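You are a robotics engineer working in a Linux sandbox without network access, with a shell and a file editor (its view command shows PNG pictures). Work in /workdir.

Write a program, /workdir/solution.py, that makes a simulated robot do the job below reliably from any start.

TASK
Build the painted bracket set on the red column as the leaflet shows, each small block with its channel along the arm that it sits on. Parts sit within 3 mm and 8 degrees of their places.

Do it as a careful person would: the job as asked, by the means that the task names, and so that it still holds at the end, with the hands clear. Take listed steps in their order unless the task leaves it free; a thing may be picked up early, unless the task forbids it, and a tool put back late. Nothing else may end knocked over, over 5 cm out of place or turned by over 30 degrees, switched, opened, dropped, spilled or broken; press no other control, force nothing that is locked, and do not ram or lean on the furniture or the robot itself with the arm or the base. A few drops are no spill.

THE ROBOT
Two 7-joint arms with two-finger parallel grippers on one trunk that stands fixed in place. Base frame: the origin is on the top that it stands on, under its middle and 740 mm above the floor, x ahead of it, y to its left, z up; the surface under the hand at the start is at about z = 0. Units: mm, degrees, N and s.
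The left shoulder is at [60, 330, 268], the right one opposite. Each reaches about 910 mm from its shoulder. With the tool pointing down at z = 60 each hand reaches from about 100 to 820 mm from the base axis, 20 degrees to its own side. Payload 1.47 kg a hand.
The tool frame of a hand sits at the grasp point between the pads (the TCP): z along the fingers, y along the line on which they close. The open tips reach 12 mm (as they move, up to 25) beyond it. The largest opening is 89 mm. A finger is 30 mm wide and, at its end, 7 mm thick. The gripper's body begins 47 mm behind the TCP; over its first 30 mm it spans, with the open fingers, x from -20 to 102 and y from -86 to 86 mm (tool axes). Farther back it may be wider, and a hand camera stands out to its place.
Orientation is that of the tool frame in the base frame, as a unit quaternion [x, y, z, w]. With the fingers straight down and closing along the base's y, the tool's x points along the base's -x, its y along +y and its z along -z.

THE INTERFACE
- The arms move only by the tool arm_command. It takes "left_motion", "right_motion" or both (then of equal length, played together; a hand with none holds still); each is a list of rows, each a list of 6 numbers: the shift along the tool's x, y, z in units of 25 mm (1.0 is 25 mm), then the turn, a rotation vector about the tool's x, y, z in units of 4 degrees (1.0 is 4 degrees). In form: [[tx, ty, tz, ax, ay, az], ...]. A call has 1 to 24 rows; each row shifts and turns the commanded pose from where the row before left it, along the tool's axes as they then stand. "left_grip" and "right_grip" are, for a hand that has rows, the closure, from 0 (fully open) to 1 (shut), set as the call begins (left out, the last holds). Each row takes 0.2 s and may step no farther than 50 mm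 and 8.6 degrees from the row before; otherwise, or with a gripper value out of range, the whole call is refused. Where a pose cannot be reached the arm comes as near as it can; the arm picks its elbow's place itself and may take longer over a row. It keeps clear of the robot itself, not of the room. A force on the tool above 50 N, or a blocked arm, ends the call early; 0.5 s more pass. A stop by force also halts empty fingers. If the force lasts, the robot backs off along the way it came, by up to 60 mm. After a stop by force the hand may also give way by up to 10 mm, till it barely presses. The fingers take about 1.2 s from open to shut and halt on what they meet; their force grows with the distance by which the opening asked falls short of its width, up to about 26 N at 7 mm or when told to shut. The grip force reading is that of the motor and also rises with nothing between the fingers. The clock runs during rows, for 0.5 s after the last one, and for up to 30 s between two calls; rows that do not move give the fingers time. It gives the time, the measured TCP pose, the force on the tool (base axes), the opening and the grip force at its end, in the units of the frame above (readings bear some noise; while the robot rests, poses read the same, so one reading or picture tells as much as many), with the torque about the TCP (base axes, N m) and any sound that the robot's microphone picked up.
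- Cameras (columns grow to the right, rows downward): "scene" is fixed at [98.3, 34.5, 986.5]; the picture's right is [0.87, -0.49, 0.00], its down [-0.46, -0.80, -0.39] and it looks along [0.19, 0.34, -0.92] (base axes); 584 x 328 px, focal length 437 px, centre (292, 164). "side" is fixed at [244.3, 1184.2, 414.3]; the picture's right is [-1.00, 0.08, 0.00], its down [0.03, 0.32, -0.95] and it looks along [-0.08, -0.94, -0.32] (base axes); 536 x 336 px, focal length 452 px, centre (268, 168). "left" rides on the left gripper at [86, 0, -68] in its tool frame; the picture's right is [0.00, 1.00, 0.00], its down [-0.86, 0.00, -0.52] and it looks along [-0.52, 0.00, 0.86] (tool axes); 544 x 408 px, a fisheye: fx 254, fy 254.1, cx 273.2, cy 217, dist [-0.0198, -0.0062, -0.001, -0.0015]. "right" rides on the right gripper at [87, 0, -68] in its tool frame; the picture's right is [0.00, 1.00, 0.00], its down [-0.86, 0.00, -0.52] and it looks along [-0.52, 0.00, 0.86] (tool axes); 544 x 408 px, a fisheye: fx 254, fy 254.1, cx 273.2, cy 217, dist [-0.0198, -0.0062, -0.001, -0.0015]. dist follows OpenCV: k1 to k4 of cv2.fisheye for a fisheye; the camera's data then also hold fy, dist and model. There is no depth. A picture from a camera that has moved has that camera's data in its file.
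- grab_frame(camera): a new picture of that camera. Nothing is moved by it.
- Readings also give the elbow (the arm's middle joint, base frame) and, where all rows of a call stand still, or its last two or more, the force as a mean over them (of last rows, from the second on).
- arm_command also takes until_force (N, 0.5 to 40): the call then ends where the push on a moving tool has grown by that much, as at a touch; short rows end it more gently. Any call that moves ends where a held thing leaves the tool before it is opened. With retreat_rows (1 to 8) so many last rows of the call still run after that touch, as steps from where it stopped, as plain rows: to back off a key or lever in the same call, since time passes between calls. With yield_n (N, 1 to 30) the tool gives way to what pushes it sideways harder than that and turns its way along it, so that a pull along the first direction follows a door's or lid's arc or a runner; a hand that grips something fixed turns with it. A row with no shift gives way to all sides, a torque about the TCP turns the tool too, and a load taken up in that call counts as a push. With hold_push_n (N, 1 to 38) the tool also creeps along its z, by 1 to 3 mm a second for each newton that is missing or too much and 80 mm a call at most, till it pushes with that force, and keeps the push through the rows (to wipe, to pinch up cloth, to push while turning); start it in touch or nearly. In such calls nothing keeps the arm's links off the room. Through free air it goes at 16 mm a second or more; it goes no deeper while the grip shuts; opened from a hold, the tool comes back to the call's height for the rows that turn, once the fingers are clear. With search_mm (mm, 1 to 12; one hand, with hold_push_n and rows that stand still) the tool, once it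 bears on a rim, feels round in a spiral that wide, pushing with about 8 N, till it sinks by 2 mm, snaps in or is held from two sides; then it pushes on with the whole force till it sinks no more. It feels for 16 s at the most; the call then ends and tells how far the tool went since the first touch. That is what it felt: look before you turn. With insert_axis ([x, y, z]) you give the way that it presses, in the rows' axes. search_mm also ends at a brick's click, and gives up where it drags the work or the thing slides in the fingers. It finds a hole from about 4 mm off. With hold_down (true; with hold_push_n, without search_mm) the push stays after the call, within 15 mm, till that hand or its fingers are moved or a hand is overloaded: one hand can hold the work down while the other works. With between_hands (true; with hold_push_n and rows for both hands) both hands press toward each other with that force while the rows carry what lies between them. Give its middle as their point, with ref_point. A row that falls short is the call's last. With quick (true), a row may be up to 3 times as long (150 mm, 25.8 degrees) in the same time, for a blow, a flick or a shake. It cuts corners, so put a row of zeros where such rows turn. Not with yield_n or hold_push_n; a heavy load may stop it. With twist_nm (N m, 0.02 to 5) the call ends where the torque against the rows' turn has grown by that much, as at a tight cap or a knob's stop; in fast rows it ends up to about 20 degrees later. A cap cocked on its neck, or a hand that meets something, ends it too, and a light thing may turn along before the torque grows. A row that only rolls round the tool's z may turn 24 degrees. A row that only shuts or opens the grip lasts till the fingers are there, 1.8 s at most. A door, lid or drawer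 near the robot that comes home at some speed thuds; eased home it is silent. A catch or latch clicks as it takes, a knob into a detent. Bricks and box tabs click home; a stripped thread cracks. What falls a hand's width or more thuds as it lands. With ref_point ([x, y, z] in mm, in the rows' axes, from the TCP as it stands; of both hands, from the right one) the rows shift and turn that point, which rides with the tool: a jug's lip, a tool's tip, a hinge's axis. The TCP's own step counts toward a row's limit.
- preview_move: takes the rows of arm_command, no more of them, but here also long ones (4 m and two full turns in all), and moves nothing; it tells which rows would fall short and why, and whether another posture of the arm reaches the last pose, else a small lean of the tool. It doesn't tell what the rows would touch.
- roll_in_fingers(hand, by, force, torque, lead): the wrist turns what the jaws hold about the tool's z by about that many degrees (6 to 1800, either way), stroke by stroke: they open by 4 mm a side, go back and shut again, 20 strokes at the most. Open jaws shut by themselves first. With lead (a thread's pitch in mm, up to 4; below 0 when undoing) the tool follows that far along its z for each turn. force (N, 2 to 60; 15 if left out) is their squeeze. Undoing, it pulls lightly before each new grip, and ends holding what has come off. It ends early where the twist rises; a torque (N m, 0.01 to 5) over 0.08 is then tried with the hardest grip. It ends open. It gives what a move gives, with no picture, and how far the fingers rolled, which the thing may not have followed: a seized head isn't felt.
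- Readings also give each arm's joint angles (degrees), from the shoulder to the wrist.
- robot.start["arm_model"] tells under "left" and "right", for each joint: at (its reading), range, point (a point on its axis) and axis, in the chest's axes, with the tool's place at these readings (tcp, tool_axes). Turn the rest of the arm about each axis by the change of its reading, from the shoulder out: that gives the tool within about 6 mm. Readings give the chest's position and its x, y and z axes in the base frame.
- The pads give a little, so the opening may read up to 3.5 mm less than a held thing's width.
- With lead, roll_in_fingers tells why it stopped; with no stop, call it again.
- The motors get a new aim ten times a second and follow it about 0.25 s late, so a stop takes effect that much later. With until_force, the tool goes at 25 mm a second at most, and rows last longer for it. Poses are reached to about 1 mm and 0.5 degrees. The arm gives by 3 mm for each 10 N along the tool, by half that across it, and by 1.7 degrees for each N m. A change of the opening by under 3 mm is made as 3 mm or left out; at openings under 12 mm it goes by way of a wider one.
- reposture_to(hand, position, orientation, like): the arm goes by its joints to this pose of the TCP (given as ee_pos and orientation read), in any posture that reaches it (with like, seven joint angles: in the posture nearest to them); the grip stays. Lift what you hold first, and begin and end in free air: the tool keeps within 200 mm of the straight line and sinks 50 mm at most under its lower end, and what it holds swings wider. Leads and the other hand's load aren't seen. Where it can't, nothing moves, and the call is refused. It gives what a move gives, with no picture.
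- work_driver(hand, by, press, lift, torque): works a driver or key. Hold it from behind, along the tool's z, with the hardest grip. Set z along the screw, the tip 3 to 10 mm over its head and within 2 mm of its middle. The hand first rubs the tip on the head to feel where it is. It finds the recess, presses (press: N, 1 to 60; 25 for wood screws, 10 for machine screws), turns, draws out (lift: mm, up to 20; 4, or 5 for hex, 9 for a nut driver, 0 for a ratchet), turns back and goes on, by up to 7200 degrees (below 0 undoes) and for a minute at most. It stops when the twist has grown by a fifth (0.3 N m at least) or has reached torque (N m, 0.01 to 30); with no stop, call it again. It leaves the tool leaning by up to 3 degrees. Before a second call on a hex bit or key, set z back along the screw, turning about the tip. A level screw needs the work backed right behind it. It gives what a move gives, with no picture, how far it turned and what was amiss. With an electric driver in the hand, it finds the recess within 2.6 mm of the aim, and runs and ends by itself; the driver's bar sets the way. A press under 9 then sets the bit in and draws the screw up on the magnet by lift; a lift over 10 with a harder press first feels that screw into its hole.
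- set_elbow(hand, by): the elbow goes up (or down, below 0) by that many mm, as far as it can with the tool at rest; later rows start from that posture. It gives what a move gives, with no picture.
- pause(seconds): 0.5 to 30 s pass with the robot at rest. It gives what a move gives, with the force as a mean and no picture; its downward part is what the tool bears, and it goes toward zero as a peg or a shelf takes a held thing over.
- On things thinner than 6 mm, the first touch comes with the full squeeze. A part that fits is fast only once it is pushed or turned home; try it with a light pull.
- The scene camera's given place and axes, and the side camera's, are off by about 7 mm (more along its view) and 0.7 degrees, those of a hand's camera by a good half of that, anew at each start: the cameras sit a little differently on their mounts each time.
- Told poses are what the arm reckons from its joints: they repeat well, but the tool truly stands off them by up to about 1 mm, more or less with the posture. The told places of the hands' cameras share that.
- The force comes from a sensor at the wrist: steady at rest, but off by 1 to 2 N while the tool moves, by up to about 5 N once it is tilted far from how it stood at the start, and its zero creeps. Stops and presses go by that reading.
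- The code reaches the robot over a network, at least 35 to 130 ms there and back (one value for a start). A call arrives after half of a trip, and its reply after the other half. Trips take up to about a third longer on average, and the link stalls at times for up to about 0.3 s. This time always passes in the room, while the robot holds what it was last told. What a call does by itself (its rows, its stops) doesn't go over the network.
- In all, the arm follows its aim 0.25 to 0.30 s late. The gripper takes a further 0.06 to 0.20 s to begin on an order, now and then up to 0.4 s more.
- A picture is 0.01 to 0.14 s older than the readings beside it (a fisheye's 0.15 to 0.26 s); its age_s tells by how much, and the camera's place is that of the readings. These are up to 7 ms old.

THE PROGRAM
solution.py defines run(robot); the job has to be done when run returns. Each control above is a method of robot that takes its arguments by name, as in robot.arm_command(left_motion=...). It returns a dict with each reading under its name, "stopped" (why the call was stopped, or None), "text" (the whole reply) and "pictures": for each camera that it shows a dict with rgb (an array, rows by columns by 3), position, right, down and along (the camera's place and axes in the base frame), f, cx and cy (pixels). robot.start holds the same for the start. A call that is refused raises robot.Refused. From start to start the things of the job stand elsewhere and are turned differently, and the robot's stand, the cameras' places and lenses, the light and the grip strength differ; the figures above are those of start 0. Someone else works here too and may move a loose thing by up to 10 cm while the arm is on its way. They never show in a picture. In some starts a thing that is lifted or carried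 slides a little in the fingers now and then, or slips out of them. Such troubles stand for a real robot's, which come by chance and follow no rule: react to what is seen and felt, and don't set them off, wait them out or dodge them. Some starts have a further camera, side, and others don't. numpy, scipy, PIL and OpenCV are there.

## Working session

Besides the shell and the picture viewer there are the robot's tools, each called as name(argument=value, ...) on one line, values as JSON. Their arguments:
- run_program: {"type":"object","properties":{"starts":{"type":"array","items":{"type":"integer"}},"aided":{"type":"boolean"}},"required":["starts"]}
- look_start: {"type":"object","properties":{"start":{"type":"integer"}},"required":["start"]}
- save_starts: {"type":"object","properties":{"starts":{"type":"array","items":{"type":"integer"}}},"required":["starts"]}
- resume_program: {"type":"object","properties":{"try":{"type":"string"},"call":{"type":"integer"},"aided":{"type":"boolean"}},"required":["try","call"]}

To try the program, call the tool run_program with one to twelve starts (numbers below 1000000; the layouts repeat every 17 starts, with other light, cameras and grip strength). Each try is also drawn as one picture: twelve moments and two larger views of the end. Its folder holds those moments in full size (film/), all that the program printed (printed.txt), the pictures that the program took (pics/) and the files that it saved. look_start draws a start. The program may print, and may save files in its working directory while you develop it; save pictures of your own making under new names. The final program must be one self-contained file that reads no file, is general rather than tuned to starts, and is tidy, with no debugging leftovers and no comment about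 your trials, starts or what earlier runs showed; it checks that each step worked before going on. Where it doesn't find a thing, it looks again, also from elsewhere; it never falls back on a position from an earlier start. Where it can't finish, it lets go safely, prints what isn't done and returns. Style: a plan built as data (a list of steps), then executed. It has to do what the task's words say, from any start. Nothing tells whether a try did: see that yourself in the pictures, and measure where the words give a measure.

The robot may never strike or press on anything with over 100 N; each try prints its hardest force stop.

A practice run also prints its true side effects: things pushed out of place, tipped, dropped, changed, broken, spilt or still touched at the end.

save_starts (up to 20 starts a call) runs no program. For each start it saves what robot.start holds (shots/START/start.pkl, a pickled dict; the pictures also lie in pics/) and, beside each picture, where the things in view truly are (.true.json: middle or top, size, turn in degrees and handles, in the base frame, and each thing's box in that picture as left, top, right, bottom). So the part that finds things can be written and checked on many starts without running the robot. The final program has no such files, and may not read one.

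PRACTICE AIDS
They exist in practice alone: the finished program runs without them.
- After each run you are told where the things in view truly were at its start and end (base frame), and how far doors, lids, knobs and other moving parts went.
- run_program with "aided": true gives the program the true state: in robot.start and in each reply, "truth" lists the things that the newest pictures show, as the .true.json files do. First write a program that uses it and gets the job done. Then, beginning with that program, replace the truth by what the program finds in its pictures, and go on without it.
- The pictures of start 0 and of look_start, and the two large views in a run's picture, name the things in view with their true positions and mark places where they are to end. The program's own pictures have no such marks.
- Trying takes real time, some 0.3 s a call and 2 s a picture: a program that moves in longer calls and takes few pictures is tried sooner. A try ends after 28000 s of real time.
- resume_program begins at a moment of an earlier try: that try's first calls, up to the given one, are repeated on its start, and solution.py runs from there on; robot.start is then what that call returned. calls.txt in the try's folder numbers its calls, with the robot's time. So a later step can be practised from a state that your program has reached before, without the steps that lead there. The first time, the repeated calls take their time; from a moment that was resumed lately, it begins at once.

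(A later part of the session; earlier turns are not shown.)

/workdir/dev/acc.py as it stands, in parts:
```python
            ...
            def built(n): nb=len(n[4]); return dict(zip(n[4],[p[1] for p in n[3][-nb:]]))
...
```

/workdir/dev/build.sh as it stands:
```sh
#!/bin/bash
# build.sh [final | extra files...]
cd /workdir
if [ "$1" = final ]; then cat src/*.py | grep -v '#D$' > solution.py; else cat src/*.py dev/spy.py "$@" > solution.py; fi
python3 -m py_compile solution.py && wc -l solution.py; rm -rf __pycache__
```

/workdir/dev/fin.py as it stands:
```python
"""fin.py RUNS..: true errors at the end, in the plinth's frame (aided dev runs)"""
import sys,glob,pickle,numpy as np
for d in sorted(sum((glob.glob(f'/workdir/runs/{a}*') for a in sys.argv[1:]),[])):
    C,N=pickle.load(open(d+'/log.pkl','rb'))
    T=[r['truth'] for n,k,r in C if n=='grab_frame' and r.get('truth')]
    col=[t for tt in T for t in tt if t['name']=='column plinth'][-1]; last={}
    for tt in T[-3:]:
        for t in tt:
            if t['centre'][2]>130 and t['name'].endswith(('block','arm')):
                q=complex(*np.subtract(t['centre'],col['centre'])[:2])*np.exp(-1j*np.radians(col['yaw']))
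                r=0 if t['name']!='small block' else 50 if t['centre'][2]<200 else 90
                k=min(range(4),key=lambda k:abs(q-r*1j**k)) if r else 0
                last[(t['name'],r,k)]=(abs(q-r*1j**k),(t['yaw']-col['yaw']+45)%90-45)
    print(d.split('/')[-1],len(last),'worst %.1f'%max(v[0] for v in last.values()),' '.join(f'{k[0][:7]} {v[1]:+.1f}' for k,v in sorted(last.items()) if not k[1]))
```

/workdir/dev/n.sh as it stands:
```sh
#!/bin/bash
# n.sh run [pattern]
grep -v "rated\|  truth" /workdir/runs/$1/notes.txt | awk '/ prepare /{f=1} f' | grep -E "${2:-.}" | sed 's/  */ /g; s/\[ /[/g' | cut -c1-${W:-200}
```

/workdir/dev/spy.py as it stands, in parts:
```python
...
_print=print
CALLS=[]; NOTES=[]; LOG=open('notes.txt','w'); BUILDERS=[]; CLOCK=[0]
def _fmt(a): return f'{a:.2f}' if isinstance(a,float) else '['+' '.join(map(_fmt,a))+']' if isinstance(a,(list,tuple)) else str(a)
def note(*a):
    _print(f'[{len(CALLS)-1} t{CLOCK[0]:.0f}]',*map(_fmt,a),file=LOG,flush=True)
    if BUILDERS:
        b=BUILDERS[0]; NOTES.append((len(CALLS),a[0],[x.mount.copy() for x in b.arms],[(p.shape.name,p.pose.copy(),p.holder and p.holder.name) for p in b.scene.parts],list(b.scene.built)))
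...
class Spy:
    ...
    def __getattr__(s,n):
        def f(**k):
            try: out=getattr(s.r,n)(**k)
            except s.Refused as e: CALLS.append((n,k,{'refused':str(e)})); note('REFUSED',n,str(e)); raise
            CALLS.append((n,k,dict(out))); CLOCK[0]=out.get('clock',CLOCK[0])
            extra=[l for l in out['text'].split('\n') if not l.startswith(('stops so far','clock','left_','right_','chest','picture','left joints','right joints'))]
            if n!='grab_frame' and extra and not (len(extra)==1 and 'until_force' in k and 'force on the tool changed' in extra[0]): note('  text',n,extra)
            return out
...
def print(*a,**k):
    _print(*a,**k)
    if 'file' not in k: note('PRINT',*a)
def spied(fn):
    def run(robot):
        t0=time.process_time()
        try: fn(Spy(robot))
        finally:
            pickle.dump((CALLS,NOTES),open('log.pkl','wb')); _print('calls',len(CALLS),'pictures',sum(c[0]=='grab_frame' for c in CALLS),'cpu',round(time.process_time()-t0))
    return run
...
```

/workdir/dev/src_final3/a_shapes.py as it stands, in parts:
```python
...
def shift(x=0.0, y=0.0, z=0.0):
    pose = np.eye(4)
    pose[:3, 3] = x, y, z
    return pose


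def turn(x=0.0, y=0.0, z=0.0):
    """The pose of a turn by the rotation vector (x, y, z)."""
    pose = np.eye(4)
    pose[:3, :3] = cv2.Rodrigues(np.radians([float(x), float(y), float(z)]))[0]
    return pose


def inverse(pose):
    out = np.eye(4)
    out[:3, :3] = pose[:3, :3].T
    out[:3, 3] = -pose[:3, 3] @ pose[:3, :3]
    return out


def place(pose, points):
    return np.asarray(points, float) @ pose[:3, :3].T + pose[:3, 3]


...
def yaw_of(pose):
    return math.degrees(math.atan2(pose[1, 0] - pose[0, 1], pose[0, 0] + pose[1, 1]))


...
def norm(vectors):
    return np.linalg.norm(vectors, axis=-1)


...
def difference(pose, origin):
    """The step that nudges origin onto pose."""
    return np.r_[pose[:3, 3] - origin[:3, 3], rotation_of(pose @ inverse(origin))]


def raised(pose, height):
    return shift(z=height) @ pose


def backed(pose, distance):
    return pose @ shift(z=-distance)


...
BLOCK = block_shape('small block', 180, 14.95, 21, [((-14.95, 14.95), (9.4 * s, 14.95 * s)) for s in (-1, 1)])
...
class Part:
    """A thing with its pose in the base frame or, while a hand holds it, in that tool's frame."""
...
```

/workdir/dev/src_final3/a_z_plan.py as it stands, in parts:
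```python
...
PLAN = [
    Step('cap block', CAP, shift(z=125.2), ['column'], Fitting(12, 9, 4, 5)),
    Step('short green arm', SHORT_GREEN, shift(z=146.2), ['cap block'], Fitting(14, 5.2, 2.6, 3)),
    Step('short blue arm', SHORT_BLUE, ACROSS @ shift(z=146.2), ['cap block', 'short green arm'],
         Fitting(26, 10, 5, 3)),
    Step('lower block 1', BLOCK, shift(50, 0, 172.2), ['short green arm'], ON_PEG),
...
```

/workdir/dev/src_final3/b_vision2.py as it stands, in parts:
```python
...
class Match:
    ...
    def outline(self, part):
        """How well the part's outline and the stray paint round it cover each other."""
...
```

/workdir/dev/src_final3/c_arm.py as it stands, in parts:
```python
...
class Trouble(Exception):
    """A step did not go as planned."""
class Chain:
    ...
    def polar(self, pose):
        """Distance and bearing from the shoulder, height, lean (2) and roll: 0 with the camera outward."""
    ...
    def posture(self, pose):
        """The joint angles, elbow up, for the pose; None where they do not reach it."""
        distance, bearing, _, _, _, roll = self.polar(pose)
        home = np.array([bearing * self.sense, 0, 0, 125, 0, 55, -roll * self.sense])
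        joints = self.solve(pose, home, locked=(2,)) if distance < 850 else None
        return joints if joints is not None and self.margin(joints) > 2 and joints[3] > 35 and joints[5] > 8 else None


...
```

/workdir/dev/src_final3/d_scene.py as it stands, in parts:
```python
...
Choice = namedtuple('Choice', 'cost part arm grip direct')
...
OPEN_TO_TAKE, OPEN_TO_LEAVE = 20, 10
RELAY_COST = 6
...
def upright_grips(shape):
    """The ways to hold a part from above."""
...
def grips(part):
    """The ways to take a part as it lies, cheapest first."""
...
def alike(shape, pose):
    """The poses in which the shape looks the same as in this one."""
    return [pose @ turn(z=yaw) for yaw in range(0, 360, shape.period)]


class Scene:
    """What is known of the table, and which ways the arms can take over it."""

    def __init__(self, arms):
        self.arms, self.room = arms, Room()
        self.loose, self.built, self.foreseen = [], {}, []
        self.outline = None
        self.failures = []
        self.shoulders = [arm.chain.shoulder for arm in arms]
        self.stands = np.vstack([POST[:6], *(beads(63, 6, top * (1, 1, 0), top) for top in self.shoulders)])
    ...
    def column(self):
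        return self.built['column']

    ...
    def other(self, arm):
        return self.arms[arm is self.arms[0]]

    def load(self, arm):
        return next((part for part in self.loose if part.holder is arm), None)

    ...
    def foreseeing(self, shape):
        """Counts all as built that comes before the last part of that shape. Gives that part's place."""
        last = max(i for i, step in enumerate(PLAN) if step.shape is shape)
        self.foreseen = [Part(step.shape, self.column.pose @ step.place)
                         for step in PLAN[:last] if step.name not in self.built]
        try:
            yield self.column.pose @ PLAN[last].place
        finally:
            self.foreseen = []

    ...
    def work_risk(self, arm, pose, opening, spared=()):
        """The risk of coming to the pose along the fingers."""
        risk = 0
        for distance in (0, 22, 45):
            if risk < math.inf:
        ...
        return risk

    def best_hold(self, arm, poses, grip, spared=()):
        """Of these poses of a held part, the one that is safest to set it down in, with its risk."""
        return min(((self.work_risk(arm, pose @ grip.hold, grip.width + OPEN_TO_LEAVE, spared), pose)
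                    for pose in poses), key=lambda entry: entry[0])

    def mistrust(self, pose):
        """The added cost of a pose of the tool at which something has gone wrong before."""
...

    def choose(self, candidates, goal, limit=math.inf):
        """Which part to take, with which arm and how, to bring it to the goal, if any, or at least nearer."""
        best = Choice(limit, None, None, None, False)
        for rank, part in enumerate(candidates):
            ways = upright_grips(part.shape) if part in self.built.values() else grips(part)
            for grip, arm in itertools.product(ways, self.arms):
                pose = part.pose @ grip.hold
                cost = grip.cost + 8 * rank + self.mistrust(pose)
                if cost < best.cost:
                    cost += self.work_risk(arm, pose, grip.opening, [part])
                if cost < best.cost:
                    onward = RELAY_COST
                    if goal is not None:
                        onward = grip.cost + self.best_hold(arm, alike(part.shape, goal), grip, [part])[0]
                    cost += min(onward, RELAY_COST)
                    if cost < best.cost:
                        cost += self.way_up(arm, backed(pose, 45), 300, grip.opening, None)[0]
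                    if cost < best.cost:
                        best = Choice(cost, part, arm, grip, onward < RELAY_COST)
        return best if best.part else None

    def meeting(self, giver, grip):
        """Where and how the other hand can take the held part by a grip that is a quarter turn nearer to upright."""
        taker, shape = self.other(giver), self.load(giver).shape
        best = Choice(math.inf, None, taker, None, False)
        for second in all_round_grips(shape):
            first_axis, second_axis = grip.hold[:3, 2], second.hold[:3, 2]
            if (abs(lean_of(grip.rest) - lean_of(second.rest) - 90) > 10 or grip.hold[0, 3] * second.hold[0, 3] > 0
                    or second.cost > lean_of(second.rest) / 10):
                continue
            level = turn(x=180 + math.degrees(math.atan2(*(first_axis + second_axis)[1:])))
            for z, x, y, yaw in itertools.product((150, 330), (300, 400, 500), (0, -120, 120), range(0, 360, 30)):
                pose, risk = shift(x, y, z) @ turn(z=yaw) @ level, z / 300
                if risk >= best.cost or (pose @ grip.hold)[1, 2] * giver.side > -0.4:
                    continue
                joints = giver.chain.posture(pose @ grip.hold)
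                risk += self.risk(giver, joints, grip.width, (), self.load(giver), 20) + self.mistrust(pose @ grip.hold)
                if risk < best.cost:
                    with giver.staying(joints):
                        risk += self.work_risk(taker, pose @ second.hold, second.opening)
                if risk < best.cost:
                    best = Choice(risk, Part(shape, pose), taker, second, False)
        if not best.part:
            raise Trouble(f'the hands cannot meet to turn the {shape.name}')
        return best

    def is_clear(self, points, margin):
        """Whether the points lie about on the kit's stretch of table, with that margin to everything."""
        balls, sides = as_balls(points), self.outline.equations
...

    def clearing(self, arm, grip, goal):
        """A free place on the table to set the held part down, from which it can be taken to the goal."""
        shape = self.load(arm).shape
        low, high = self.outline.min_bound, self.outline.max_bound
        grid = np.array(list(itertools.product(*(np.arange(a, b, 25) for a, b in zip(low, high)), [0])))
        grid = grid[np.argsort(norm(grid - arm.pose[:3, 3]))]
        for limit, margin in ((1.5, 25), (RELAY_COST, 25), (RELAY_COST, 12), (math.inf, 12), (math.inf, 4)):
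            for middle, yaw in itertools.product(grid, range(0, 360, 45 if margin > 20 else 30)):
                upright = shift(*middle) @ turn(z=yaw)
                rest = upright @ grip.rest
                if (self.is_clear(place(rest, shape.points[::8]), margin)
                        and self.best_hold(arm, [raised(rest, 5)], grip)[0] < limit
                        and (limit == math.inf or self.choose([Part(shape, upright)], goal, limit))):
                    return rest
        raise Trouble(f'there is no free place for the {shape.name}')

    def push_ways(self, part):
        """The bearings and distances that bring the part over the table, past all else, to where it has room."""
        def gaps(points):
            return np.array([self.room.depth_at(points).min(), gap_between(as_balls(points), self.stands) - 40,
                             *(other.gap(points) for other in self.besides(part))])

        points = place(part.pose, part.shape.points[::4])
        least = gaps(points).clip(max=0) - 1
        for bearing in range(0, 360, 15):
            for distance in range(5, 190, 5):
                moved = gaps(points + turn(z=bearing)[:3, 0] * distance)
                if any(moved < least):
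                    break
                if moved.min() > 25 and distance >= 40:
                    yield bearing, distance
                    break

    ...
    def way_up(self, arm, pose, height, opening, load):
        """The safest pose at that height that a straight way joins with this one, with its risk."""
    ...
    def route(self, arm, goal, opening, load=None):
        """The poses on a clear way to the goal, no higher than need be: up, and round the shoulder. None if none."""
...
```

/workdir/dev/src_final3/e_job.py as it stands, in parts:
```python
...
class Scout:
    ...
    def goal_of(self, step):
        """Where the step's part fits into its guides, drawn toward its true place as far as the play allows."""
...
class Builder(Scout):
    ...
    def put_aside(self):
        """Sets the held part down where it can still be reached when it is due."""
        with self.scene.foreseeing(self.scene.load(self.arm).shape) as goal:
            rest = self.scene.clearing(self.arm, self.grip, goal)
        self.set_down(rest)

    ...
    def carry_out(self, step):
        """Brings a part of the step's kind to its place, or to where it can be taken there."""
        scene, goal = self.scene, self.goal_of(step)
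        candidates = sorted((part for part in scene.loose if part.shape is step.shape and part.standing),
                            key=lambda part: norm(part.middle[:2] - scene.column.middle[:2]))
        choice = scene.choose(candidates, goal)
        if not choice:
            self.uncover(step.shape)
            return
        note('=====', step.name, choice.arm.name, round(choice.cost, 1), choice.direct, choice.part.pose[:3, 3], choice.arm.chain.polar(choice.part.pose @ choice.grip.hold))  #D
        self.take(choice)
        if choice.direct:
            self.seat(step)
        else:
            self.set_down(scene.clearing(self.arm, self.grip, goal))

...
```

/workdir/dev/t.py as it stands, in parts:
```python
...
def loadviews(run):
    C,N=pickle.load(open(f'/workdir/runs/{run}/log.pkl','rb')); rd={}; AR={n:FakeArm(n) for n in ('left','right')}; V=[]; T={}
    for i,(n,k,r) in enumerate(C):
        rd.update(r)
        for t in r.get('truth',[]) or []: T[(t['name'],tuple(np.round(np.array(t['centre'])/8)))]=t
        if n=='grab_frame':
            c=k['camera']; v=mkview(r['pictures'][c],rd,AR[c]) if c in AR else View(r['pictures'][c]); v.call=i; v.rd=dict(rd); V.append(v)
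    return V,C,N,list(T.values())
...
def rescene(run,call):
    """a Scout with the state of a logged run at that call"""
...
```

```bash
cd /workdir && cat > dev/crash.py <<'EOF'
exec(open('/workdir/dev/t.py').read())
for run,call in (('037_start343',787),('037_start377',790),('036_start309',908)):
    B,S,V,C,N=rescene(run,call-2); A=B.arms[0]; part=S.loose[0]; print(run,len(S.loose),part.pose[:3,3],part.holder)
    goal=B.goal_of(PLAN[-1])
    g=min(upright_grips(BLOCK),key=lambda g:norm(A.chain.polar(part.pose@g.hold)-[351.7,-81.3,32.1,0,20,46.9]))
    pose=part.pose@g.hold; print(A.chain.polar(pose))
    A.readings['left_grip_width']=30.; A.aim=backed(raised(pose,8),37); part.pose=inverse(g.hold); part.holder=A
    A.readings['left_ee_pos']=A.aim[:3,3].tolist()
    S.other(A).aim=S.other(A).rest
    rest=S.clearing(A,g,goal); to=raised(backed(rest@g.hold,30),20); print('rest',rest[:3,3],yaw_of(rest),'goal',to[:3,3],A.chain.polar(to),'change',difference(to,A.aim))
    for v in S.route(A,to,30,part): print('  via',v[:3,3],A.chain.polar(v),Rotation.from_matrix(v[:3,:3]).as_quat(),A.chain.posture(v))
EOF
OMP_NUM_THREADS=1 python dev/crash.py
```

```text
Still running in the background as job /tmp/bash_jobs.1000/e4ca3186cd07 (pid 12987).
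```

```bash
cd /workdir; cat /tmp/bash_jobs.1000/e4ca3186cd07/stdout; kill -- -$(cat /tmp/bash_jobs.1000/e4ca3186cd07/pid); cat > dev/crash2.py <<'EOF'
exec(open('/workdir/dev/t.py').read())
import time,cProfile,pstats
B,S,V,C,N=rescene('037_start343',785); A=B.arms[0]; part=S.loose[0]
goal=B.goal_of(PLAN[-1])
g=min(upright_grips(BLOCK),key=lambda g:norm(A.chain.polar(part.pose@g.hold)-[351.7,-81.3,32.1,0,20,46.9]))
pose=part.pose@g.hold; A.aim=backed(raised(pose,8),37); part.pose=inverse(g.hold); part.holder=A; A.readings['left_ee_pos']=A.aim[:3,3].tolist()
print('goal',goal[:3,3])
for a in B.arms:
    print(a.name,sorted(round(w.cost*2+S.best_hold(a,alike(BLOCK,goal),w)[0],1) for w in upright_grips(BLOCK))[:8])
low,high=S.outline.min_bound,S.outline.max_bound; print(low,high,np.prod((high-low)/25))
t=time.time(); c=S.choose([Part(BLOCK,shift(250,0,0))],goal,1.5); print(c,time.time()-t)
t=time.time(); c=S.choose([Part(BLOCK,shift(250,0,0))],goal,6); print(c and (c.cost,c.direct),time.time()-t)
t=time.time(); print(S.is_clear(place(shift(250,0,0),BLOCK.points[::8]),25),time.time()-t)
t=time.time(); print(S.best_hold(A,[shift(250,0,5)],g)[0],time.time()-t)
EOF
OMP_NUM_THREADS=1 timeout 300 python dev/crash2.py; grep -h "cpu" runs/03[1267]_*/printed.txt | tr '\n' ';'
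```

```text
goal [496.01 -60.54 212.08]
left [np.float64(8.1), np.float64(8.1), np.float64(8.1), np.float64(8.1), np.float64(8.3), np.float64(8.3), np.float64(8.3), np.float64(8.3)]
right [np.float64(8.1), np.float64(8.1), np.float64(8.1), np.float64(8.1), np.float64(8.2), np.float64(8.2), np.float64(8.2), np.float64(8.2)]
[  60.1  -358.74] [484.64 329.9 ] 467.7689930263289
None 0.33272218704223633
None 1.1298105716705322
True 0.0007481575012207031
0.14638463067454222 0.006833553314208984
calls 1436 pictures 185 cpu 452;calls 1021 pictures 125 cpu 126;calls 1209 pictures 144 cpu 180;calls 1460 pictures 176 cpu 272;calls 1284 pictures 151 cpu 182;calls 1151 pictures 140 cpu 184;calls 1287 pictures 157 cpu 502;calls 940 pictures 110 cpu 125;calls 977 pictures 114 cpu 132;calls 920 pictures 105 cpu 118;calls 915 pictures 108 cpu 116;
```

```bash
cd /workdir
python - <<'EOF'
import re
p='src/d_scene.py'; s=open(p).read()
s=s.replace('''class Scene:
    """What is known''','''class Target:
    """A part's place, and what it costs to bring the part there: at best, and with a stop on the table."""

    def __init__(self, scene, shape, pose):
        self.scene, self.poses, self.risks = scene, alike(shape, pose), {}
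        least = math.inf
        for grip, arm in itertools.product(upright_grips(shape), scene.arms):
            if 2 * grip.cost < least:
                least = min(least, grip.cost + self.cost(arm, grip))
        self.least = least if least < math.inf else 0
        self.relay = max(RELAY_COST, self.least + 2)

    def cost(self, arm, grip):
        key = arm, grip.hold.tobytes()
        if key not in self.risks:
            self.risks[key] = self.scene.best_hold(arm, self.poses, grip)[0]
        return grip.cost + self.risks[key]


class Scene:
    """What is known''')
s=s.replace("Gives that part's place.","Gives that part's target.")
s=s.replace("yield self.column.pose @ PLAN[last].place","yield Target(self, shape, self.column.pose @ PLAN[last].place)")
s=s.replace("def best_hold(self, arm, poses, grip, spared=()):","def best_hold(self, arm, poses, grip):")
s=s.replace('''        return min(((self.work_risk(arm, pose @ grip.hold, grip.width + OPEN_TO_LEAVE, spared), pose)
                    for pose in poses), key=lambda entry: entry[0])''','''        return min(((self.work_risk(arm, pose @ grip.hold, grip.width + OPEN_TO_LEAVE), pose) for pose in poses),
                   key=lambda entry: entry[0])''')
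a=s.index("    def choose("); b=s.index("    def meeting(")
s=s[:a]+'''    def choose(self, candidates, target, limit=math.inf):
        """Which part to take, with which arm and how, to bring it to the target, if any, or at least nearer."""
        best, relay = Choice(limit, None, None, None, False), target.relay if target else RELAY_COST
        for rank, part in enumerate(candidates):
            ways = upright_grips(part.shape) if part in self.built.values() else grips(part)
            for grip, arm in itertools.product(ways, self.arms):
                pose = part.pose @ grip.hold
                cost = grip.cost + 8 * rank + self.mistrust(pose)
                onward = min(target.cost(arm, grip), relay) if target and cost < best.cost else relay
                cost += onward
                if cost < best.cost:
                    cost += self.work_risk(arm, pose, grip.opening, [part])
                if cost < best.cost:
                    cost += self.way_up(arm, backed(pose, 45), 300, grip.opening, None)[0]
                if cost < best.cost:
                    best = Choice(cost, part, arm, grip, onward < relay)
        return best if best.part else None

'''+s[b:]
a=s.index("    def clearing("); b=s.index("    def push_ways(")
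s=s[:a]+'''    def free_spots(self, arm, grip, margin):
        """Where the held part has room, as upright poses: all the nearest places, and a sample of the others."""
        points = place(grip.rest, self.load(arm).shape.points[::8])
        low, high = self.outline.min_bound, self.outline.max_bound
        grid = np.array(list(itertools.product(*(np.arange(a, b, 25) for a, b in zip(low, high)), [0])))
        spots = (shift(*middle) @ turn(z=yaw) for middle in grid[np.argsort(norm(grid - arm.pose[:3, 3]))]
                 for yaw in range(0, 360, 45 if margin > 20 else 30))
        free = (spot for spot in spots if self.is_clear(place(spot, points), margin))
        return (spot for count, spot in enumerate(free) if count < 150 or count % 7 == 0)

    def clearing(self, arm, grip, target):
        """A free place on the table to set the held part down, from which it can be taken to the target."""
        shape = self.load(arm).shape
        for margin, risk, limit in ((25, 1.5, target.least + 1.5), (25, 6, target.relay), (12, 6, target.relay),
                                    (12, math.inf, None), (4, math.inf, None)):
            for spot in self.free_spots(arm, grip, margin):
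                if (self.best_hold(arm, [raised(spot @ grip.rest, 5)], grip)[0] < risk
                        and (limit is None or self.choose([Part(shape, spot)], target, limit))):
                    note('clearing', shape.name, margin, risk, limit, target.least, spot[:2, 3])  #D
                    return spot @ grip.rest
        raise Trouble(f'there is no free place for the {shape.name}')

'''+s[b:]
open(p,'w').write(s)
p='src/e_job.py'; s=open(p).read()
s=s.replace('''.shape) as goal:
            rest = self.scene.clearing(self.arm, self.grip, goal)''','''.shape) as target:
            rest = self.scene.clearing(self.arm, self.grip, target)''')
s=s.replace('''as goal:
                later = scene.choose([part], goal)
            choice = scene.choose([part], goal, later''','''as target:
                later = scene.choose([part], target)
            choice = scene.choose([part], target, later''')
s=s.replace('''        scene, goal = self.scene, self.goal_of(step)
        candidates''','''        scene, target = self.scene, Target(self.scene, step.shape, self.goal_of(step))
        candidates''')
s=s.replace("choice = scene.choose(candidates, goal)","choice = scene.choose(candidates, target)")
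s=s.replace("scene.clearing(self.arm, self.grip, goal))","scene.clearing(self.arm, self.grip, target))")
s=s.replace("round(choice.cost, 1), choice.direct,","round(choice.cost, 1), 'least', target.least, choice.direct,")
open(p,'w').write(s)
p='dev/spy.py'; s=open(p).read()
s=s.replace('''        def f(**k):
            try: out''','''        def f(**k):
            gap=time.process_time()-LAST[0]; LAST[1]=max(LAST[1],gap)
            if gap>20: note('THOUGHT',round(gap),'s')
            LAST[0]=time.process_time()
            try: out''').replace("CLOCK=[0]","CLOCK=[0]; LAST=[time.process_time(),0]").replace("'cpu',round(time.process_time()-t0))","'cpu',round(time.process_time()-t0),'longest gap',round(LAST[1]))")
open(p,'w').write(s)
EOF
grep -n "choose(\|clearing(\|best_hold(\|foreseeing(" src/*.py | cut -c1-170
python - <<'EOF'
import glob,os,collections
L=collections.defaultdict(list)
for f in sorted(glob.glob('/workdir/runs/*/log.pkl')):
    d=f.split('/')[-2]
    if int(d[:3])>=24 and 'start' in d: L[int(d.split('start')[1].split('_')[0])%17].append(d)
for k in sorted(L): print(k,L[k][-3:])
EOF
```

```text
src/d_scene.py:90:            self.risks[key] = self.scene.best_hold(arm, self.poses, grip)[0]
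src/d_scene.py:129:    def foreseeing(self, shape):
src/d_scene.py:189:    def best_hold(self, arm, poses, grip):
src/d_scene.py:198:    def choose(self, candidates, target, limit=math.inf):
src/d_scene.py:259:    def clearing(self, arm, grip, target):
src/d_scene.py:265:                if (self.best_hold(arm, [raised(spot @ grip.rest, 5)], grip)[0] < risk
src/d_scene.py:266:                        and (limit is None or self.choose([Part(shape, spot)], target, limit))):
src/e_job.py:422:            risk, goal = scene.best_hold(arm, alike(part.shape, self.goal_of(step)), self.grip)
src/e_job.py:434:            if scene.best_hold(arm, [raised(goal, 1)], self.grip)[0] < math.inf:
src/e_job.py:476:        with self.scene.foreseeing(self.scene.load(self.arm).shape) as target:
src/e_job.py:477:            rest = self.scene.clearing(self.arm, self.grip, target)
src/e_job.py:504:            choice = scene.choose(astray, None)
src/e_job.py:521:            with scene.foreseeing(part.shape) as target:
src/e_job.py:522:                later = scene.choose([part], target)
src/e_job.py:523:            choice = scene.choose([part], target, later.cost - 5.5 if later else math.inf)
src/e_job.py:536:        choice = self.scene.choose(self.scene.neighbours(wanted, 40), None)
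src/e_job.py:549:        choice = scene.choose(candidates, target)
src/e_job.py:558:            self.set_down(scene.clearing(self.arm, self.grip, target))
src/e_job.py:563:        choice = scene.choose([part], None)
0 ['025_start85', '026_start102', '032_start204']
1 ['026_start103', '027_start103', '031_start205']
2 ['024_start70', '026_start104', '031_start70']
3 ['036_start309', '037_start343', '037_start377']
4 ['024_start72', '026_start106']
5 ['026_start107', '027_start107', '028_start107']
6 ['024_start74', '026_start108', '027_start108']
7 ['024_start75', '025_start92', '026_start109']
8 ['024_start76', '027_start110']
9 ['024_start77', '027_start111', '028_start111']
10 ['024_start78', '027_start112', '028_start112']
11 ['024_start79', '025_start96', '027_start113']
12 ['025_start80', '027_start114', '028_start114']
13 ['028_start115', '030_start200', '032_start200']
14 ['025_start82', '028_start116']
15 ['025_start83', '028_start117', '032_start202']
16 ['028_start118', '031_start101', '032_start203']
```

```bash
cd /workdir && sed -i 's/goal=B.goal_of(PLAN\[-1\])/import time; t0=time.time(); goal=Target(S,BLOCK,B.goal_of(PLAN[-1])); print(goal.least,goal.relay,S.choose([part],goal)[::4])/; s/    for v in S.route/    print("took",time.time()-t0,"then",S.choose([Part(BLOCK,rest)],goal)[::4])\n    for v in S.route/' dev/crash.py && OMP_NUM_THREADS=1 timeout 400 python dev/crash.py
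cat > dev/least.py <<'EOF'
exec(open('/workdir/dev/t.py').read())
import sys,time
R='032_start204 031_start205 031_start70 037_start377 026_start106 028_start107 027_start108 026_start109 027_start110 028_start111 028_start112 027_start113 028_start114 032_start200 028_start116 032_start202 032_start203'.split()
for k,run in list(enumerate(R))[int(sys.argv[1])::2]:
    try:
        C,N=pickle.load(open(f'/workdir/runs/{run}/log.pkl','rb')); c=[n for n in N if n[1]=='prepare'][0][0]
        B,S,V,C,N=rescene(run,c-1); out=[]
        for st in PLAN:
            T=Target(S,st.shape,S.column.pose@st.place); out.append(round(float(T.least),1)); S.built[st.name]=Part(st.shape,S.column.pose@st.place)
        print(k,run,S.column.pose[:2,3].round(),out,flush=True)
    except Exception as e: print(k,run,repr(e))
EOF
(OMP_NUM_THREADS=1 timeout 170 python dev/least.py 0 > v/l0.txt & OMP_NUM_THREADS=1 timeout 170 python dev/least.py 1 > v/l1.txt; wait); sort -n v/l0.txt v/l1.txt
```

```text
037_start343 1 [106.55 -11.49   0.88] None
8.105801259336335 10.105801259336335 (np.float64(8.105801259336335), np.True_)
[350.31 -81.24  32.67   0.04  20.    46.11]
rest [135.1  -33.74   0.  ] 90.0 goal [135.1  -52.44  79.98] [389.63 -78.9   79.98   0.    20.   -11.1 ] change [ 11.27 -28.85   4.54   0.01  -0.04 -54.88]
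took 1.5685126781463623 then (np.float64(8.738728097952858), np.True_)
  via [123.83 -23.59 125.  ] [359.19 -79.78 125.     0.04  20.    44.65] [ 0.94 -0.3  -0.17 -0.05] [ 72.78  -0.39   0.   134.3   13.65  62.83  29.58]
  via [162.7  -40.19 125.  ] [384.05 -74.51 125.     0.02  20.    11.94] [ 0.84 -0.51 -0.15 -0.09] [ 72.59   7.02   0.   124.66   3.72  68.07   7.99]
  via [205.1  -52.44 125.  ] [408.91 -69.23 125.     0.    20.   -20.77] [-0.7   0.7   0.12  0.12] [ 72.38  10.78   0.   119.79  -6.39  68.65 -14.24]
037_start377 1 [106.21 -12.58   0.74] None
7.866835709388131 9.86683570938813 (np.float64(7.866842123727204), np.True_)
[351.56 -81.29  32.52   0.05  20.01  46.33]
rest [134.9  -34.24   0.  ] 90.0 goal [134.9  -52.94  79.98] [390.31 -78.92  79.98   0.    20.   -11.08] change [ 11.37 -28.3    4.69   0.01  -0.05 -55.05]
took 1.6163690090179443 then (np.float64(8.5422259299893), np.True_)
  via [123.53 -24.63 125.  ] [360.39 -79.83 125.     0.05  20.01  44.87] [ 0.94 -0.3  -0.17 -0.05] [ 72.84  -0.24   0.   134.11  13.73  62.84  29.77]
  via [162.47 -40.96 125.  ] [384.98 -74.55 125.     0.02  20.    12.07] [ 0.84 -0.51 -0.15 -0.09] [ 72.63   7.14   0.   124.48   3.77  68.14   8.1 ]
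  via [204.9  -52.94 125.  ] [409.56 -69.27 125.     0.    20.   -20.73] [-0.7   0.7   0.12  0.12] [ 72.42  10.86   0.   119.67  -6.37  68.71 -14.22]
036_start309 1 [106.24 -12.47   0.62] None
7.699307810036345 9.699307810036345 (np.float64(7.872087665808422), np.True_)
[351.27 -81.3   32.41   0.07  20.01  45.91]
rest [135.   -34.48   0.  ] 90.0 goal [135.   -53.18  79.98] [390.35 -78.92  79.98   0.    20.   -11.08] change [ 11.51 -28.55   4.8    0.02  -0.07 -54.62]
took 1.561309576034546 then (np.float64(8.523785572872706), np.True_)
  via [123.49 -24.63 125.  ] [360.17 -79.85 125.     0.07  20.01  44.46] [ 0.94 -0.3  -0.17 -0.05] [ 72.86  -0.22   0.   134.11  13.6   62.87  29.44]
  via [162.49 -41.09 125.  ] [384.89 -74.56 125.     0.04  20.01  11.86] [ 0.84 -0.51 -0.15 -0.09] [ 72.63   7.15   0.   124.49   3.69  68.12   7.92]
  via [205.   -53.18 125.  ] [409.6  -69.27 125.     0.    20.   -20.73] [-0.7   0.7   0.12  0.12] [ 72.4   10.9    0.   119.64  -6.39  68.69 -14.23]
0 032_start204 [327. 401.] [0.0, 0.0, 0.0, 0.0, 0.0, 0.0, 0.0, 0.0, 0.1, 0.0, 0.0, 0.0, 0.0]
1 031_start205 [325. 486.] [0.0, 0.0, 0.0, 0.0, 0.0, 0.0, 0.0, 0.0, 0.1, 0.0, 0.0, 0.0, 0.0]
2 031_start70 [324.  66.] [0.0, 0.0, 0.0, 0.0, 0.0, 0.0, 0.0, 0.0, 0.1, 0.0, 0.0, 0.0, 0.0]
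3 037_start377 [408. -79.] [0.0, 0.0, 0.0, 0.0, 0.0, 0.0, 0.0, 0.0, 0.1, 0.0, 0.0, 0.0, 8.0]
4 026_start106 [377.  54.] [0.0, 0.0, 0.0, 0.0, 0.0, 0.0, 0.0, 0.0, 0.1, 0.0, 0.0, 0.0, 0.0]
5 028_start107 [363. 198.] [0.0, 0.0, 0.0, 0.0, 0.0, 0.0, 0.0, 0.0, 0.1, 0.0, 0.0, 0.0, 1.9]
6 027_start108 [232.  17.] [0.0, 0.0, 0.0, 0.0, 0.0, 0.0, 0.0, 0.0, 0.0, 0.0, 0.0, 0.0, 0.0]
7 026_start109 [322. 500.] [0.0, 0.0, 0.0, 0.0, 0.0, 0.0, 0.0, 0.0, 0.1, 0.0, 0.0, 0.0, 0.0]
8 027_start110 [382.   8.] [0.0, 0.0, 0.0, 0.0, 0.0, 0.0, 0.0, 0.0, 0.1, 0.0, 0.0, 0.0, 2.4]
10 028_start112 [277. -17.] [0.0, 0.0, 0.0, 0.0, 0.0, 0.0, 0.0, 0.0, 0.1, 0.0, 0.0, 0.0, 0.0]
12 028_start114 [274.   9.] [0.0, 0.0, 0.0, 0.0, 0.0, 0.0, 0.0, 0.0, 0.0, 0.0, 0.0, 0.0, 0.0]
14 028_start116 [374. 151.] [0.0, 0.0, 0.0, 0.0, 0.0, 0.0, 0.0, 0.0, 0.1, 0.0, 0.0, 0.0, 0.0]
16 032_start203 [328. 350.] [0.0, 0.0, 0.0, 0.0, 0.0, 0.1, 0.0, 0.0, 0.1, 0.0, 0.0, 0.0, 2.4]bash: 13058 Killed                     OMP_NUM_THREADS=1 timeout 170 python dev/least.py 1 > v/l1.txt
```

```bash
cd /workdir && cat dev/exp8.py && dev/build.sh
```

```text
# injected drops over the structure
_line_up=Builder.line_up; DROPS=None; RNG=None
def line_up2(self,step):
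    global DROPS,RNG
    if DROPS is None:
        RNG=np.random.default_rng(int(abs(self.arms[0].readings['left_joint angles'][0])*1000+abs(self.scene.column.middle[0])*1000))
        DROPS={PLAN[i].name for i in RNG.choice(np.arange(1,13),3,replace=False)}; note('#### will drop',sorted(DROPS))
    if step.name in DROPS:
        DROPS.discard(step.name); S,A=self.scene,self.arm; part=S.load(A)
        risk,goal=S.best_hold(A,alike(part.shape,self.goal_of(step)),self.grip)
        for _ in range(20):
            off=np.r_[RNG.normal(size=2)*25,step.fitting.rim+25+RNG.uniform(0,90)]
            pose=shift(*off)@goal@inverse(part.pose)
            if S.passing_risk(A,pose,6)<math.inf: break
        self.travel(A,pose)
        A.play([A.aim]*3,self.grip.width+14); note('#### DROP',step.name,off); print('drop',step.name,off.round())
        raise Trouble('injected drop')
    return _line_up(self,step)
Builder.line_up=line_up2
2151 solution.py
```

run_program(starts=[309,360,394,203], aided=true)

```text
start 309: the program ran to its end; ended at 1371 s after 1024 calls; force stops 0; side effects: none; picture: runs/038_start309/film.png
truly, at the start (base frame, mm): column plinth middle [408.0, -78.0, 69.0], turned -168.0 degrees; large cap block middle [254.0, 18.0, 18.0], turned 57.0 degrees; short green arm middle [164.0, 179.0, 17.0], turned 106.0 degrees; short blue arm middle [418.0, 178.0, 17.0], turned 73.0 degrees; small block middle [155.0, 69.0, 11.0], turned -111.0 degrees; small block middle [303.0, -340.0, 11.0], turned -169.0 degrees; small block middle [262.0, -82.0, 11.0], turned 110.0 degrees; small block middle [245.0, -173.0, 11.0], turned -59.0 degrees; long green arm middle [271.0, 210.0, 23.0], turned 74.0 degrees; long blue arm middle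 [353.0, 203.0, 23.0], turned -89.0 degrees; small block middle [203.0, -73.0, 11.0], turned 39.0 degrees; small block middle [339.0, -247.0, 11.0], turned 64.0 degrees; small block middle [107.0, -11.0, 11.0], turned 145.0 degrees; small block middle [444.0, -235.0, 11.0], turned 19.0 degrees; leaflet middle [612.0, 0.0, 133.0], turned -90.0 degrees; marble slab middle [338.0, -485.0, 89.0], turned -90.0 degrees
truly, at the end (base frame, mm): column plinth middle [408.0, -78.0, 69.0], turned -168.0 degrees; large cap block middle [408.0, -78.0, 143.0], turned 102.0 degrees; short green arm middle [408.0, -78.0, 163.0], turned 102.0 degrees; short blue arm middle [408.0, -79.0, 163.0], turned 12.0 degrees; small block middle [320.0, -96.0, 221.0], turned -168.0 degrees; small block middle [426.0, -166.0, 221.0], turned -79.0 degrees; small block middle [398.0, -29.0, 183.0], turned 102.0 degrees; small block middle [457.0, -68.0, 183.0], turned -168.0 degrees; long green arm middle [408.0, -78.0, 195.0], turned 102.0 degrees; long blue arm middle [408.0, -78.0, 195.0], turned -168.0 degrees; small block middle [390.0, 10.0, 221.0], turned 102.0 degrees; small block middle [359.0, -89.0, 183.0], turned -168.0 degrees; small block middle [496.0, -60.0, 221.0], turned 12.0 degrees; small block middle [418.0, -127.0, 183.0], turned -78.0 degrees; carved bracket middle [244.0, -545.0, 46.0], turned 180.0 degrees; carved bracket middle [244.0, -505.0, 46.0], turned 180.0 degrees
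Setback at the cap block: the cap block is no longer in its place
The bracket set is built.
calls 1025 pictures 117 cpu 158 longest gap 30

start 360: the program ran to its end; ended at 1197 s after 907 calls; force stops 0; side effects: none; picture: runs/038_start360/film.png
truly, at the start (base frame, mm): column plinth middle [408.0, -78.0, 69.0], turned -168.0 degrees; large cap block middle [254.0, 19.0, 18.0], turned 57.0 degrees; short green arm middle [164.0, 179.0, 17.0], turned 106.0 degrees; short blue arm middle [418.0, 179.0, 17.0], turned 73.0 degrees; small block middle [155.0, 69.0, 11.0], turned -111.0 degrees; small block middle [304.0, -340.0, 11.0], turned -169.0 degrees; small block middle [262.0, -82.0, 11.0], turned 110.0 degrees; small block middle [245.0, -173.0, 11.0], turned -59.0 degrees; long green arm middle [271.0, 210.0, 23.0], turned 74.0 degrees; long blue arm middle [353.0, 203.0, 23.0], turned -89.0 degrees; small block middle [203.0, -73.0, 11.0], turned 39.0 degrees; small block middle [339.0, -247.0, 11.0], turned 64.0 degrees; small block middle [107.0, -11.0, 11.0], turned 145.0 degrees; small block middle [444.0, -235.0, 11.0], turned 19.0 degrees; leaflet middle [612.0, 1.0, 133.0], turned -90.0 degrees; carved bracket middle [244.0, -425.0, 46.0], turned -180.0 degrees
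truly, at the end (base frame, mm): column plinth middle [408.0, -78.0, 69.0], turned -168.0 degrees; large cap block middle [408.0, -78.0, 143.0], turned 12.0 degrees; short green arm middle [408.0, -78.0, 163.0], turned 102.0 degrees; short blue arm middle [408.0, -78.0, 163.0], turned 12.0 degrees; small block middle [320.0, -96.0, 221.0], turned -168.0 degrees; small block middle [427.0, -165.0, 221.0], turned -79.0 degrees; small block middle [397.0, -29.0, 183.0], turned 102.0 degrees; small block middle [456.0, -67.0, 183.0], turned -168.0 degrees; long green arm middle [408.0, -77.0, 195.0], turned 102.0 degrees; long blue arm middle [407.0, -78.0, 195.0], turned -168.0 degrees; small block middle [389.0, 10.0, 221.0], turned -78.0 degrees; small block middle [359.0, -89.0, 183.0], turned -168.0 degrees; small block middle [495.0, -59.0, 221.0], turned 12.0 degrees; small block middle [418.0, -126.0, 183.0], turned -78.0 degrees; carved bracket middle [244.0, -545.0, 46.0], turned -180.0 degrees; carved bracket middle [244.0, -505.0, 46.0], turned -180.0 degrees
The bracket set is built.
calls 908 pictures 103 cpu 122 longest gap 30

start 394: the program ran to its end; ended at 1307 s after 940 calls; force stops 0; side effects: none; picture: runs/038_start394/film.png
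truly, at the start (base frame, mm): column plinth middle [408.0, -78.0, 69.0], turned -168.0 degrees; large cap block middle [254.0, 19.0, 18.0], turned 57.0 degrees; short green arm middle [164.0, 179.0, 17.0], turned 106.0 degrees; short blue arm middle [418.0, 179.0, 17.0], turned 73.0 degrees; small block middle [155.0, 69.0, 11.0], turned -111.0 degrees; small block middle [304.0, -340.0, 11.0], turned -169.0 degrees; small block middle [262.0, -82.0, 11.0], turned 110.0 degrees; small block middle [245.0, -173.0, 11.0], turned -59.0 degrees; long green arm middle [271.0, 210.0, 23.0], turned 74.0 degrees; long blue arm middle [353.0, 203.0, 23.0], turned -89.0 degrees; small block middle [203.0, -73.0, 11.0], turned 39.0 degrees; small block middle [339.0, -247.0, 11.0], turned 64.0 degrees; small block middle [107.0, -11.0, 11.0], turned 145.0 degrees; small block middle [444.0, -235.0, 11.0], turned 19.0 degrees; leaflet middle [612.0, 1.0, 133.0], turned -90.0 degrees; marble slab middle [338.0, -485.0, 89.0], turned -90.0 degrees
truly, at the end (base frame, mm): column plinth middle [408.0, -78.0, 69.0], turned -168.0 degrees; large cap block middle [408.0, -78.0, 143.0], turned 12.0 degrees; short green arm middle [409.0, -78.0, 163.0], turned 102.0 degrees; short blue arm middle [408.0, -78.0, 163.0], turned 12.0 degrees; small block middle [321.0, -96.0, 222.0], turned -168.0 degrees; small block middle [427.0, -167.0, 221.0], turned -78.0 degrees; small block middle [398.0, -29.0, 183.0], turned 102.0 degrees; small block middle [457.0, -68.0, 183.0], turned 12.0 degrees; long green arm middle [409.0, -79.0, 195.0], turned 102.0 degrees; long blue arm middle [409.0, -78.0, 195.0], turned -168.0 degrees; small block middle [391.0, 9.0, 221.0], turned -78.0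 degrees; small block middle [359.0, -89.0, 183.0], turned -168.0 degrees; small block middle [496.0, -60.0, 221.0], turned 12.0 degrees; small block middle [419.0, -127.0, 183.0], turned -78.0 degrees; carved bracket middle [244.0, -545.0, 46.0], turned -180.0 degrees; carved bracket middle [244.0, -505.0, 46.0], turned -180.0 degrees
The bracket set is built.
calls 941 pictures 108 cpu 122 longest gap 30

start 203: the program ran to its end; ended at 1347 s after 992 calls; force stops 0; side effects: none; picture: runs/038_start203/film.png
truly, at the start (base frame, mm): column plinth middle [328.0, 350.0, 69.0], turned -90.0 degrees; large cap block middle [399.0, 45.0, 18.0], turned 2.0 degrees; short green arm middle [290.0, 588.0, 17.0], turned -92.0 degrees; short blue arm middle [442.0, 466.0, 17.0], turned 89.0 degrees; small block middle [321.0, 467.0, 11.0], turned -105.0 degrees; small block middle [183.0, 265.0, 11.0], turned 90.0 degrees; small block middle [190.0, 392.0, 11.0], turned -101.0 degrees; small block middle [451.0, -41.0, 11.0], turned -75.0 degrees; long green arm middle [161.0, 524.0, 23.0], turned -32.0 degrees; long blue arm middle [384.0, 536.0, 23.0], turned -86.0 degrees; small block middle [316.0, 184.0, 11.0], turned -19.0 degrees; small block middle [435.0, 297.0, 11.0], turned -81.0 degrees; small block middle [349.0, 246.0, 11.0], turned 171.0 degrees; small block middle [232.0, 48.0, 11.0], turned -6.0 degrees; marble slab middle [338.0, -135.0, 89.0], turned -90.0 degrees; carved bracket middle [244.0, -75.0, 46.0], turned 180.0 degrees
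truly, at the end (base frame, mm): column plinth middle [328.0, 350.0, 69.0], turned -90.0 degrees; large cap block middle [328.0, 350.0, 143.0], turned -1.0 degrees; short green arm middle [328.0, 350.0, 163.0], turned 90.0 degrees; short blue arm middle [328.0, 350.0, 163.0], turned 0.0 degrees; small block middle [328.0, 261.0, 222.0], turned -90.0 degrees; small block middle [378.0, 350.0, 183.0], turned 0.0 degrees; small block middle [328.0, 301.0, 183.0], turned 90.0 degrees; small block middle [417.0, 350.0, 221.0], turned 180.0 degrees; long green arm middle [328.0, 351.0, 195.0], turned -90.0 degrees; long blue arm middle [327.0, 351.0, 195.0], turned 0.0 degrees; small block middle [278.0, 351.0, 183.0], turned -180.0 degrees; small block middle [328.0, 441.0, 221.0], turned 90.0 degrees; small block middle [328.0, 401.0, 183.0], turned -90.0 degrees; small block middle [237.0, 350.0, 221.0], turned -180.0 degrees; grooved post middle [225.0, -583.0, 9.0], turned 87.0 degrees; grooved post middle [286.0, -583.0, 9.0], turned 93.0 degrees
Setback at the cap block: the left arm did not arrive: stopped in row 3 (left hand): the held thing left the tool; the commanded pose is now the measured one
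The bracket set is built.
calls 993 pictures 122 cpu 154 longest gap 29
```

```bash
cd /workdir; for s in 309 360 394 203; do echo == $s; dev/n.sh 038_start$s 'THOUGHT|clearing|upper block 4 (l|r)|aside|finish'; done; OMP_NUM_THREADS=1 python dev/fin.py 038; dev/build.sh dev/exp8.py
```

```text
== 309
[129 t172] THOUGHT 30 s
[208 t302] THOUGHT 27 s
[926 t1238] ===== upper block 4 left 8.00 least 7.85 True [105.98 -12.82 0.35] [352.83 -81.1 32.56 0.04 25. 46.82]
[1016 t1359] finish [-0.71 -0.21 -0.27 -0.49 -0.45] [0.00 0.56 0.65 0.78 0.95 0.86 0.83 0.34 0.27 0.69 1.66 0.39 0.98 1.26]
== 360
[130 t172] THOUGHT 30 s
[809 t1063] ===== upper block 4 left 7.90 least 7.86 True [105.79 -11.81 0.12] [352.13 -81.1 32.33 0.04 25.01 46.18]
[899 t1185] finish [-0.03 0.50 0.33 0.39 0.28] [0.00 0.12 0.14 0.35 0.52 0.40 0.42 0.56 0.87 0.18 0.36 0.60 0.55 0.70]
== 394
[129 t180] THOUGHT 30 s
[797 t1103] ===== upper block 4 left 8.60 least 8.13 True [106.88 -11.14 0.47] [351.62 -80.88 32.68 0.05 25.02 46.22]
[877 t1215] finish [-0.25 0.03 -0.42 -0.63 -0.21] [0.00 0.48 0.71 1.19 0.96 1.10 0.77 1.14 0.89 0.46 1.24 0.94 0.43 1.26]
[932 t1293] finish [-0.05 0.23 -0.22 -0.48 0.03] [0.00 0.39 0.64 1.11 0.74 1.16 0.63 0.96 1.12 0.49 1.08 1.12 0.20 0.92]
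== 203
[123 t168] ===== aside small block left 7.10 14.32 [435.38 296.96 0.41] [376.72 -5.03 28.38 -0.01 0.02 -166.3 ]
[139 t206] clearing small block 25 1.50 3.90 2.40 [435.1 195. ]
[145 t217] ===== aside small block left 3.00 8.85 [320.95 467.29 0.18] [294.78 27.76 28.15 0. -0.02 136.96]
[161 t246] clearing small block 25 1.50 3.90 2.40 [235.1 545. ]
[249 t370] THOUGHT 29 s
[271 t431] clearing cap block 25 1.50 1.51 0.01 [335.1 45. ]
[915 t1248] ===== upper block 4 left 2.40 least 2.40 True [452.85 -41.59 0.1 ] [545.05 -43.7 30.76 0.03 -11.99 148.8 ]
[985 t1335] finish [-0.37 -0.43 -0.14 -0.25 -0.19] [0.00 0.45 0.66 0.20 0.28 0.92 0.55 0.16 0.96 0.39 1.11 0.67 0.73 0.31]
038_start203 13 worst 1.4 large c -1.0 long bl +0.0 long gr +0.0 short b +0.0 short g +0.0
038_start309 13 worst 1.0 large c +0.0 long bl +0.0 long gr +0.0 short b +0.0 short g +0.0
038_start360 13 worst 1.1 large c +0.0 long bl +0.0 long gr +0.0 short b +0.0 short g +0.0
038_start394 13 worst 2.0 large c +0.0 long bl +0.0 long gr +0.0 short b +0.0 short g +0.0
2171 solution.py
```

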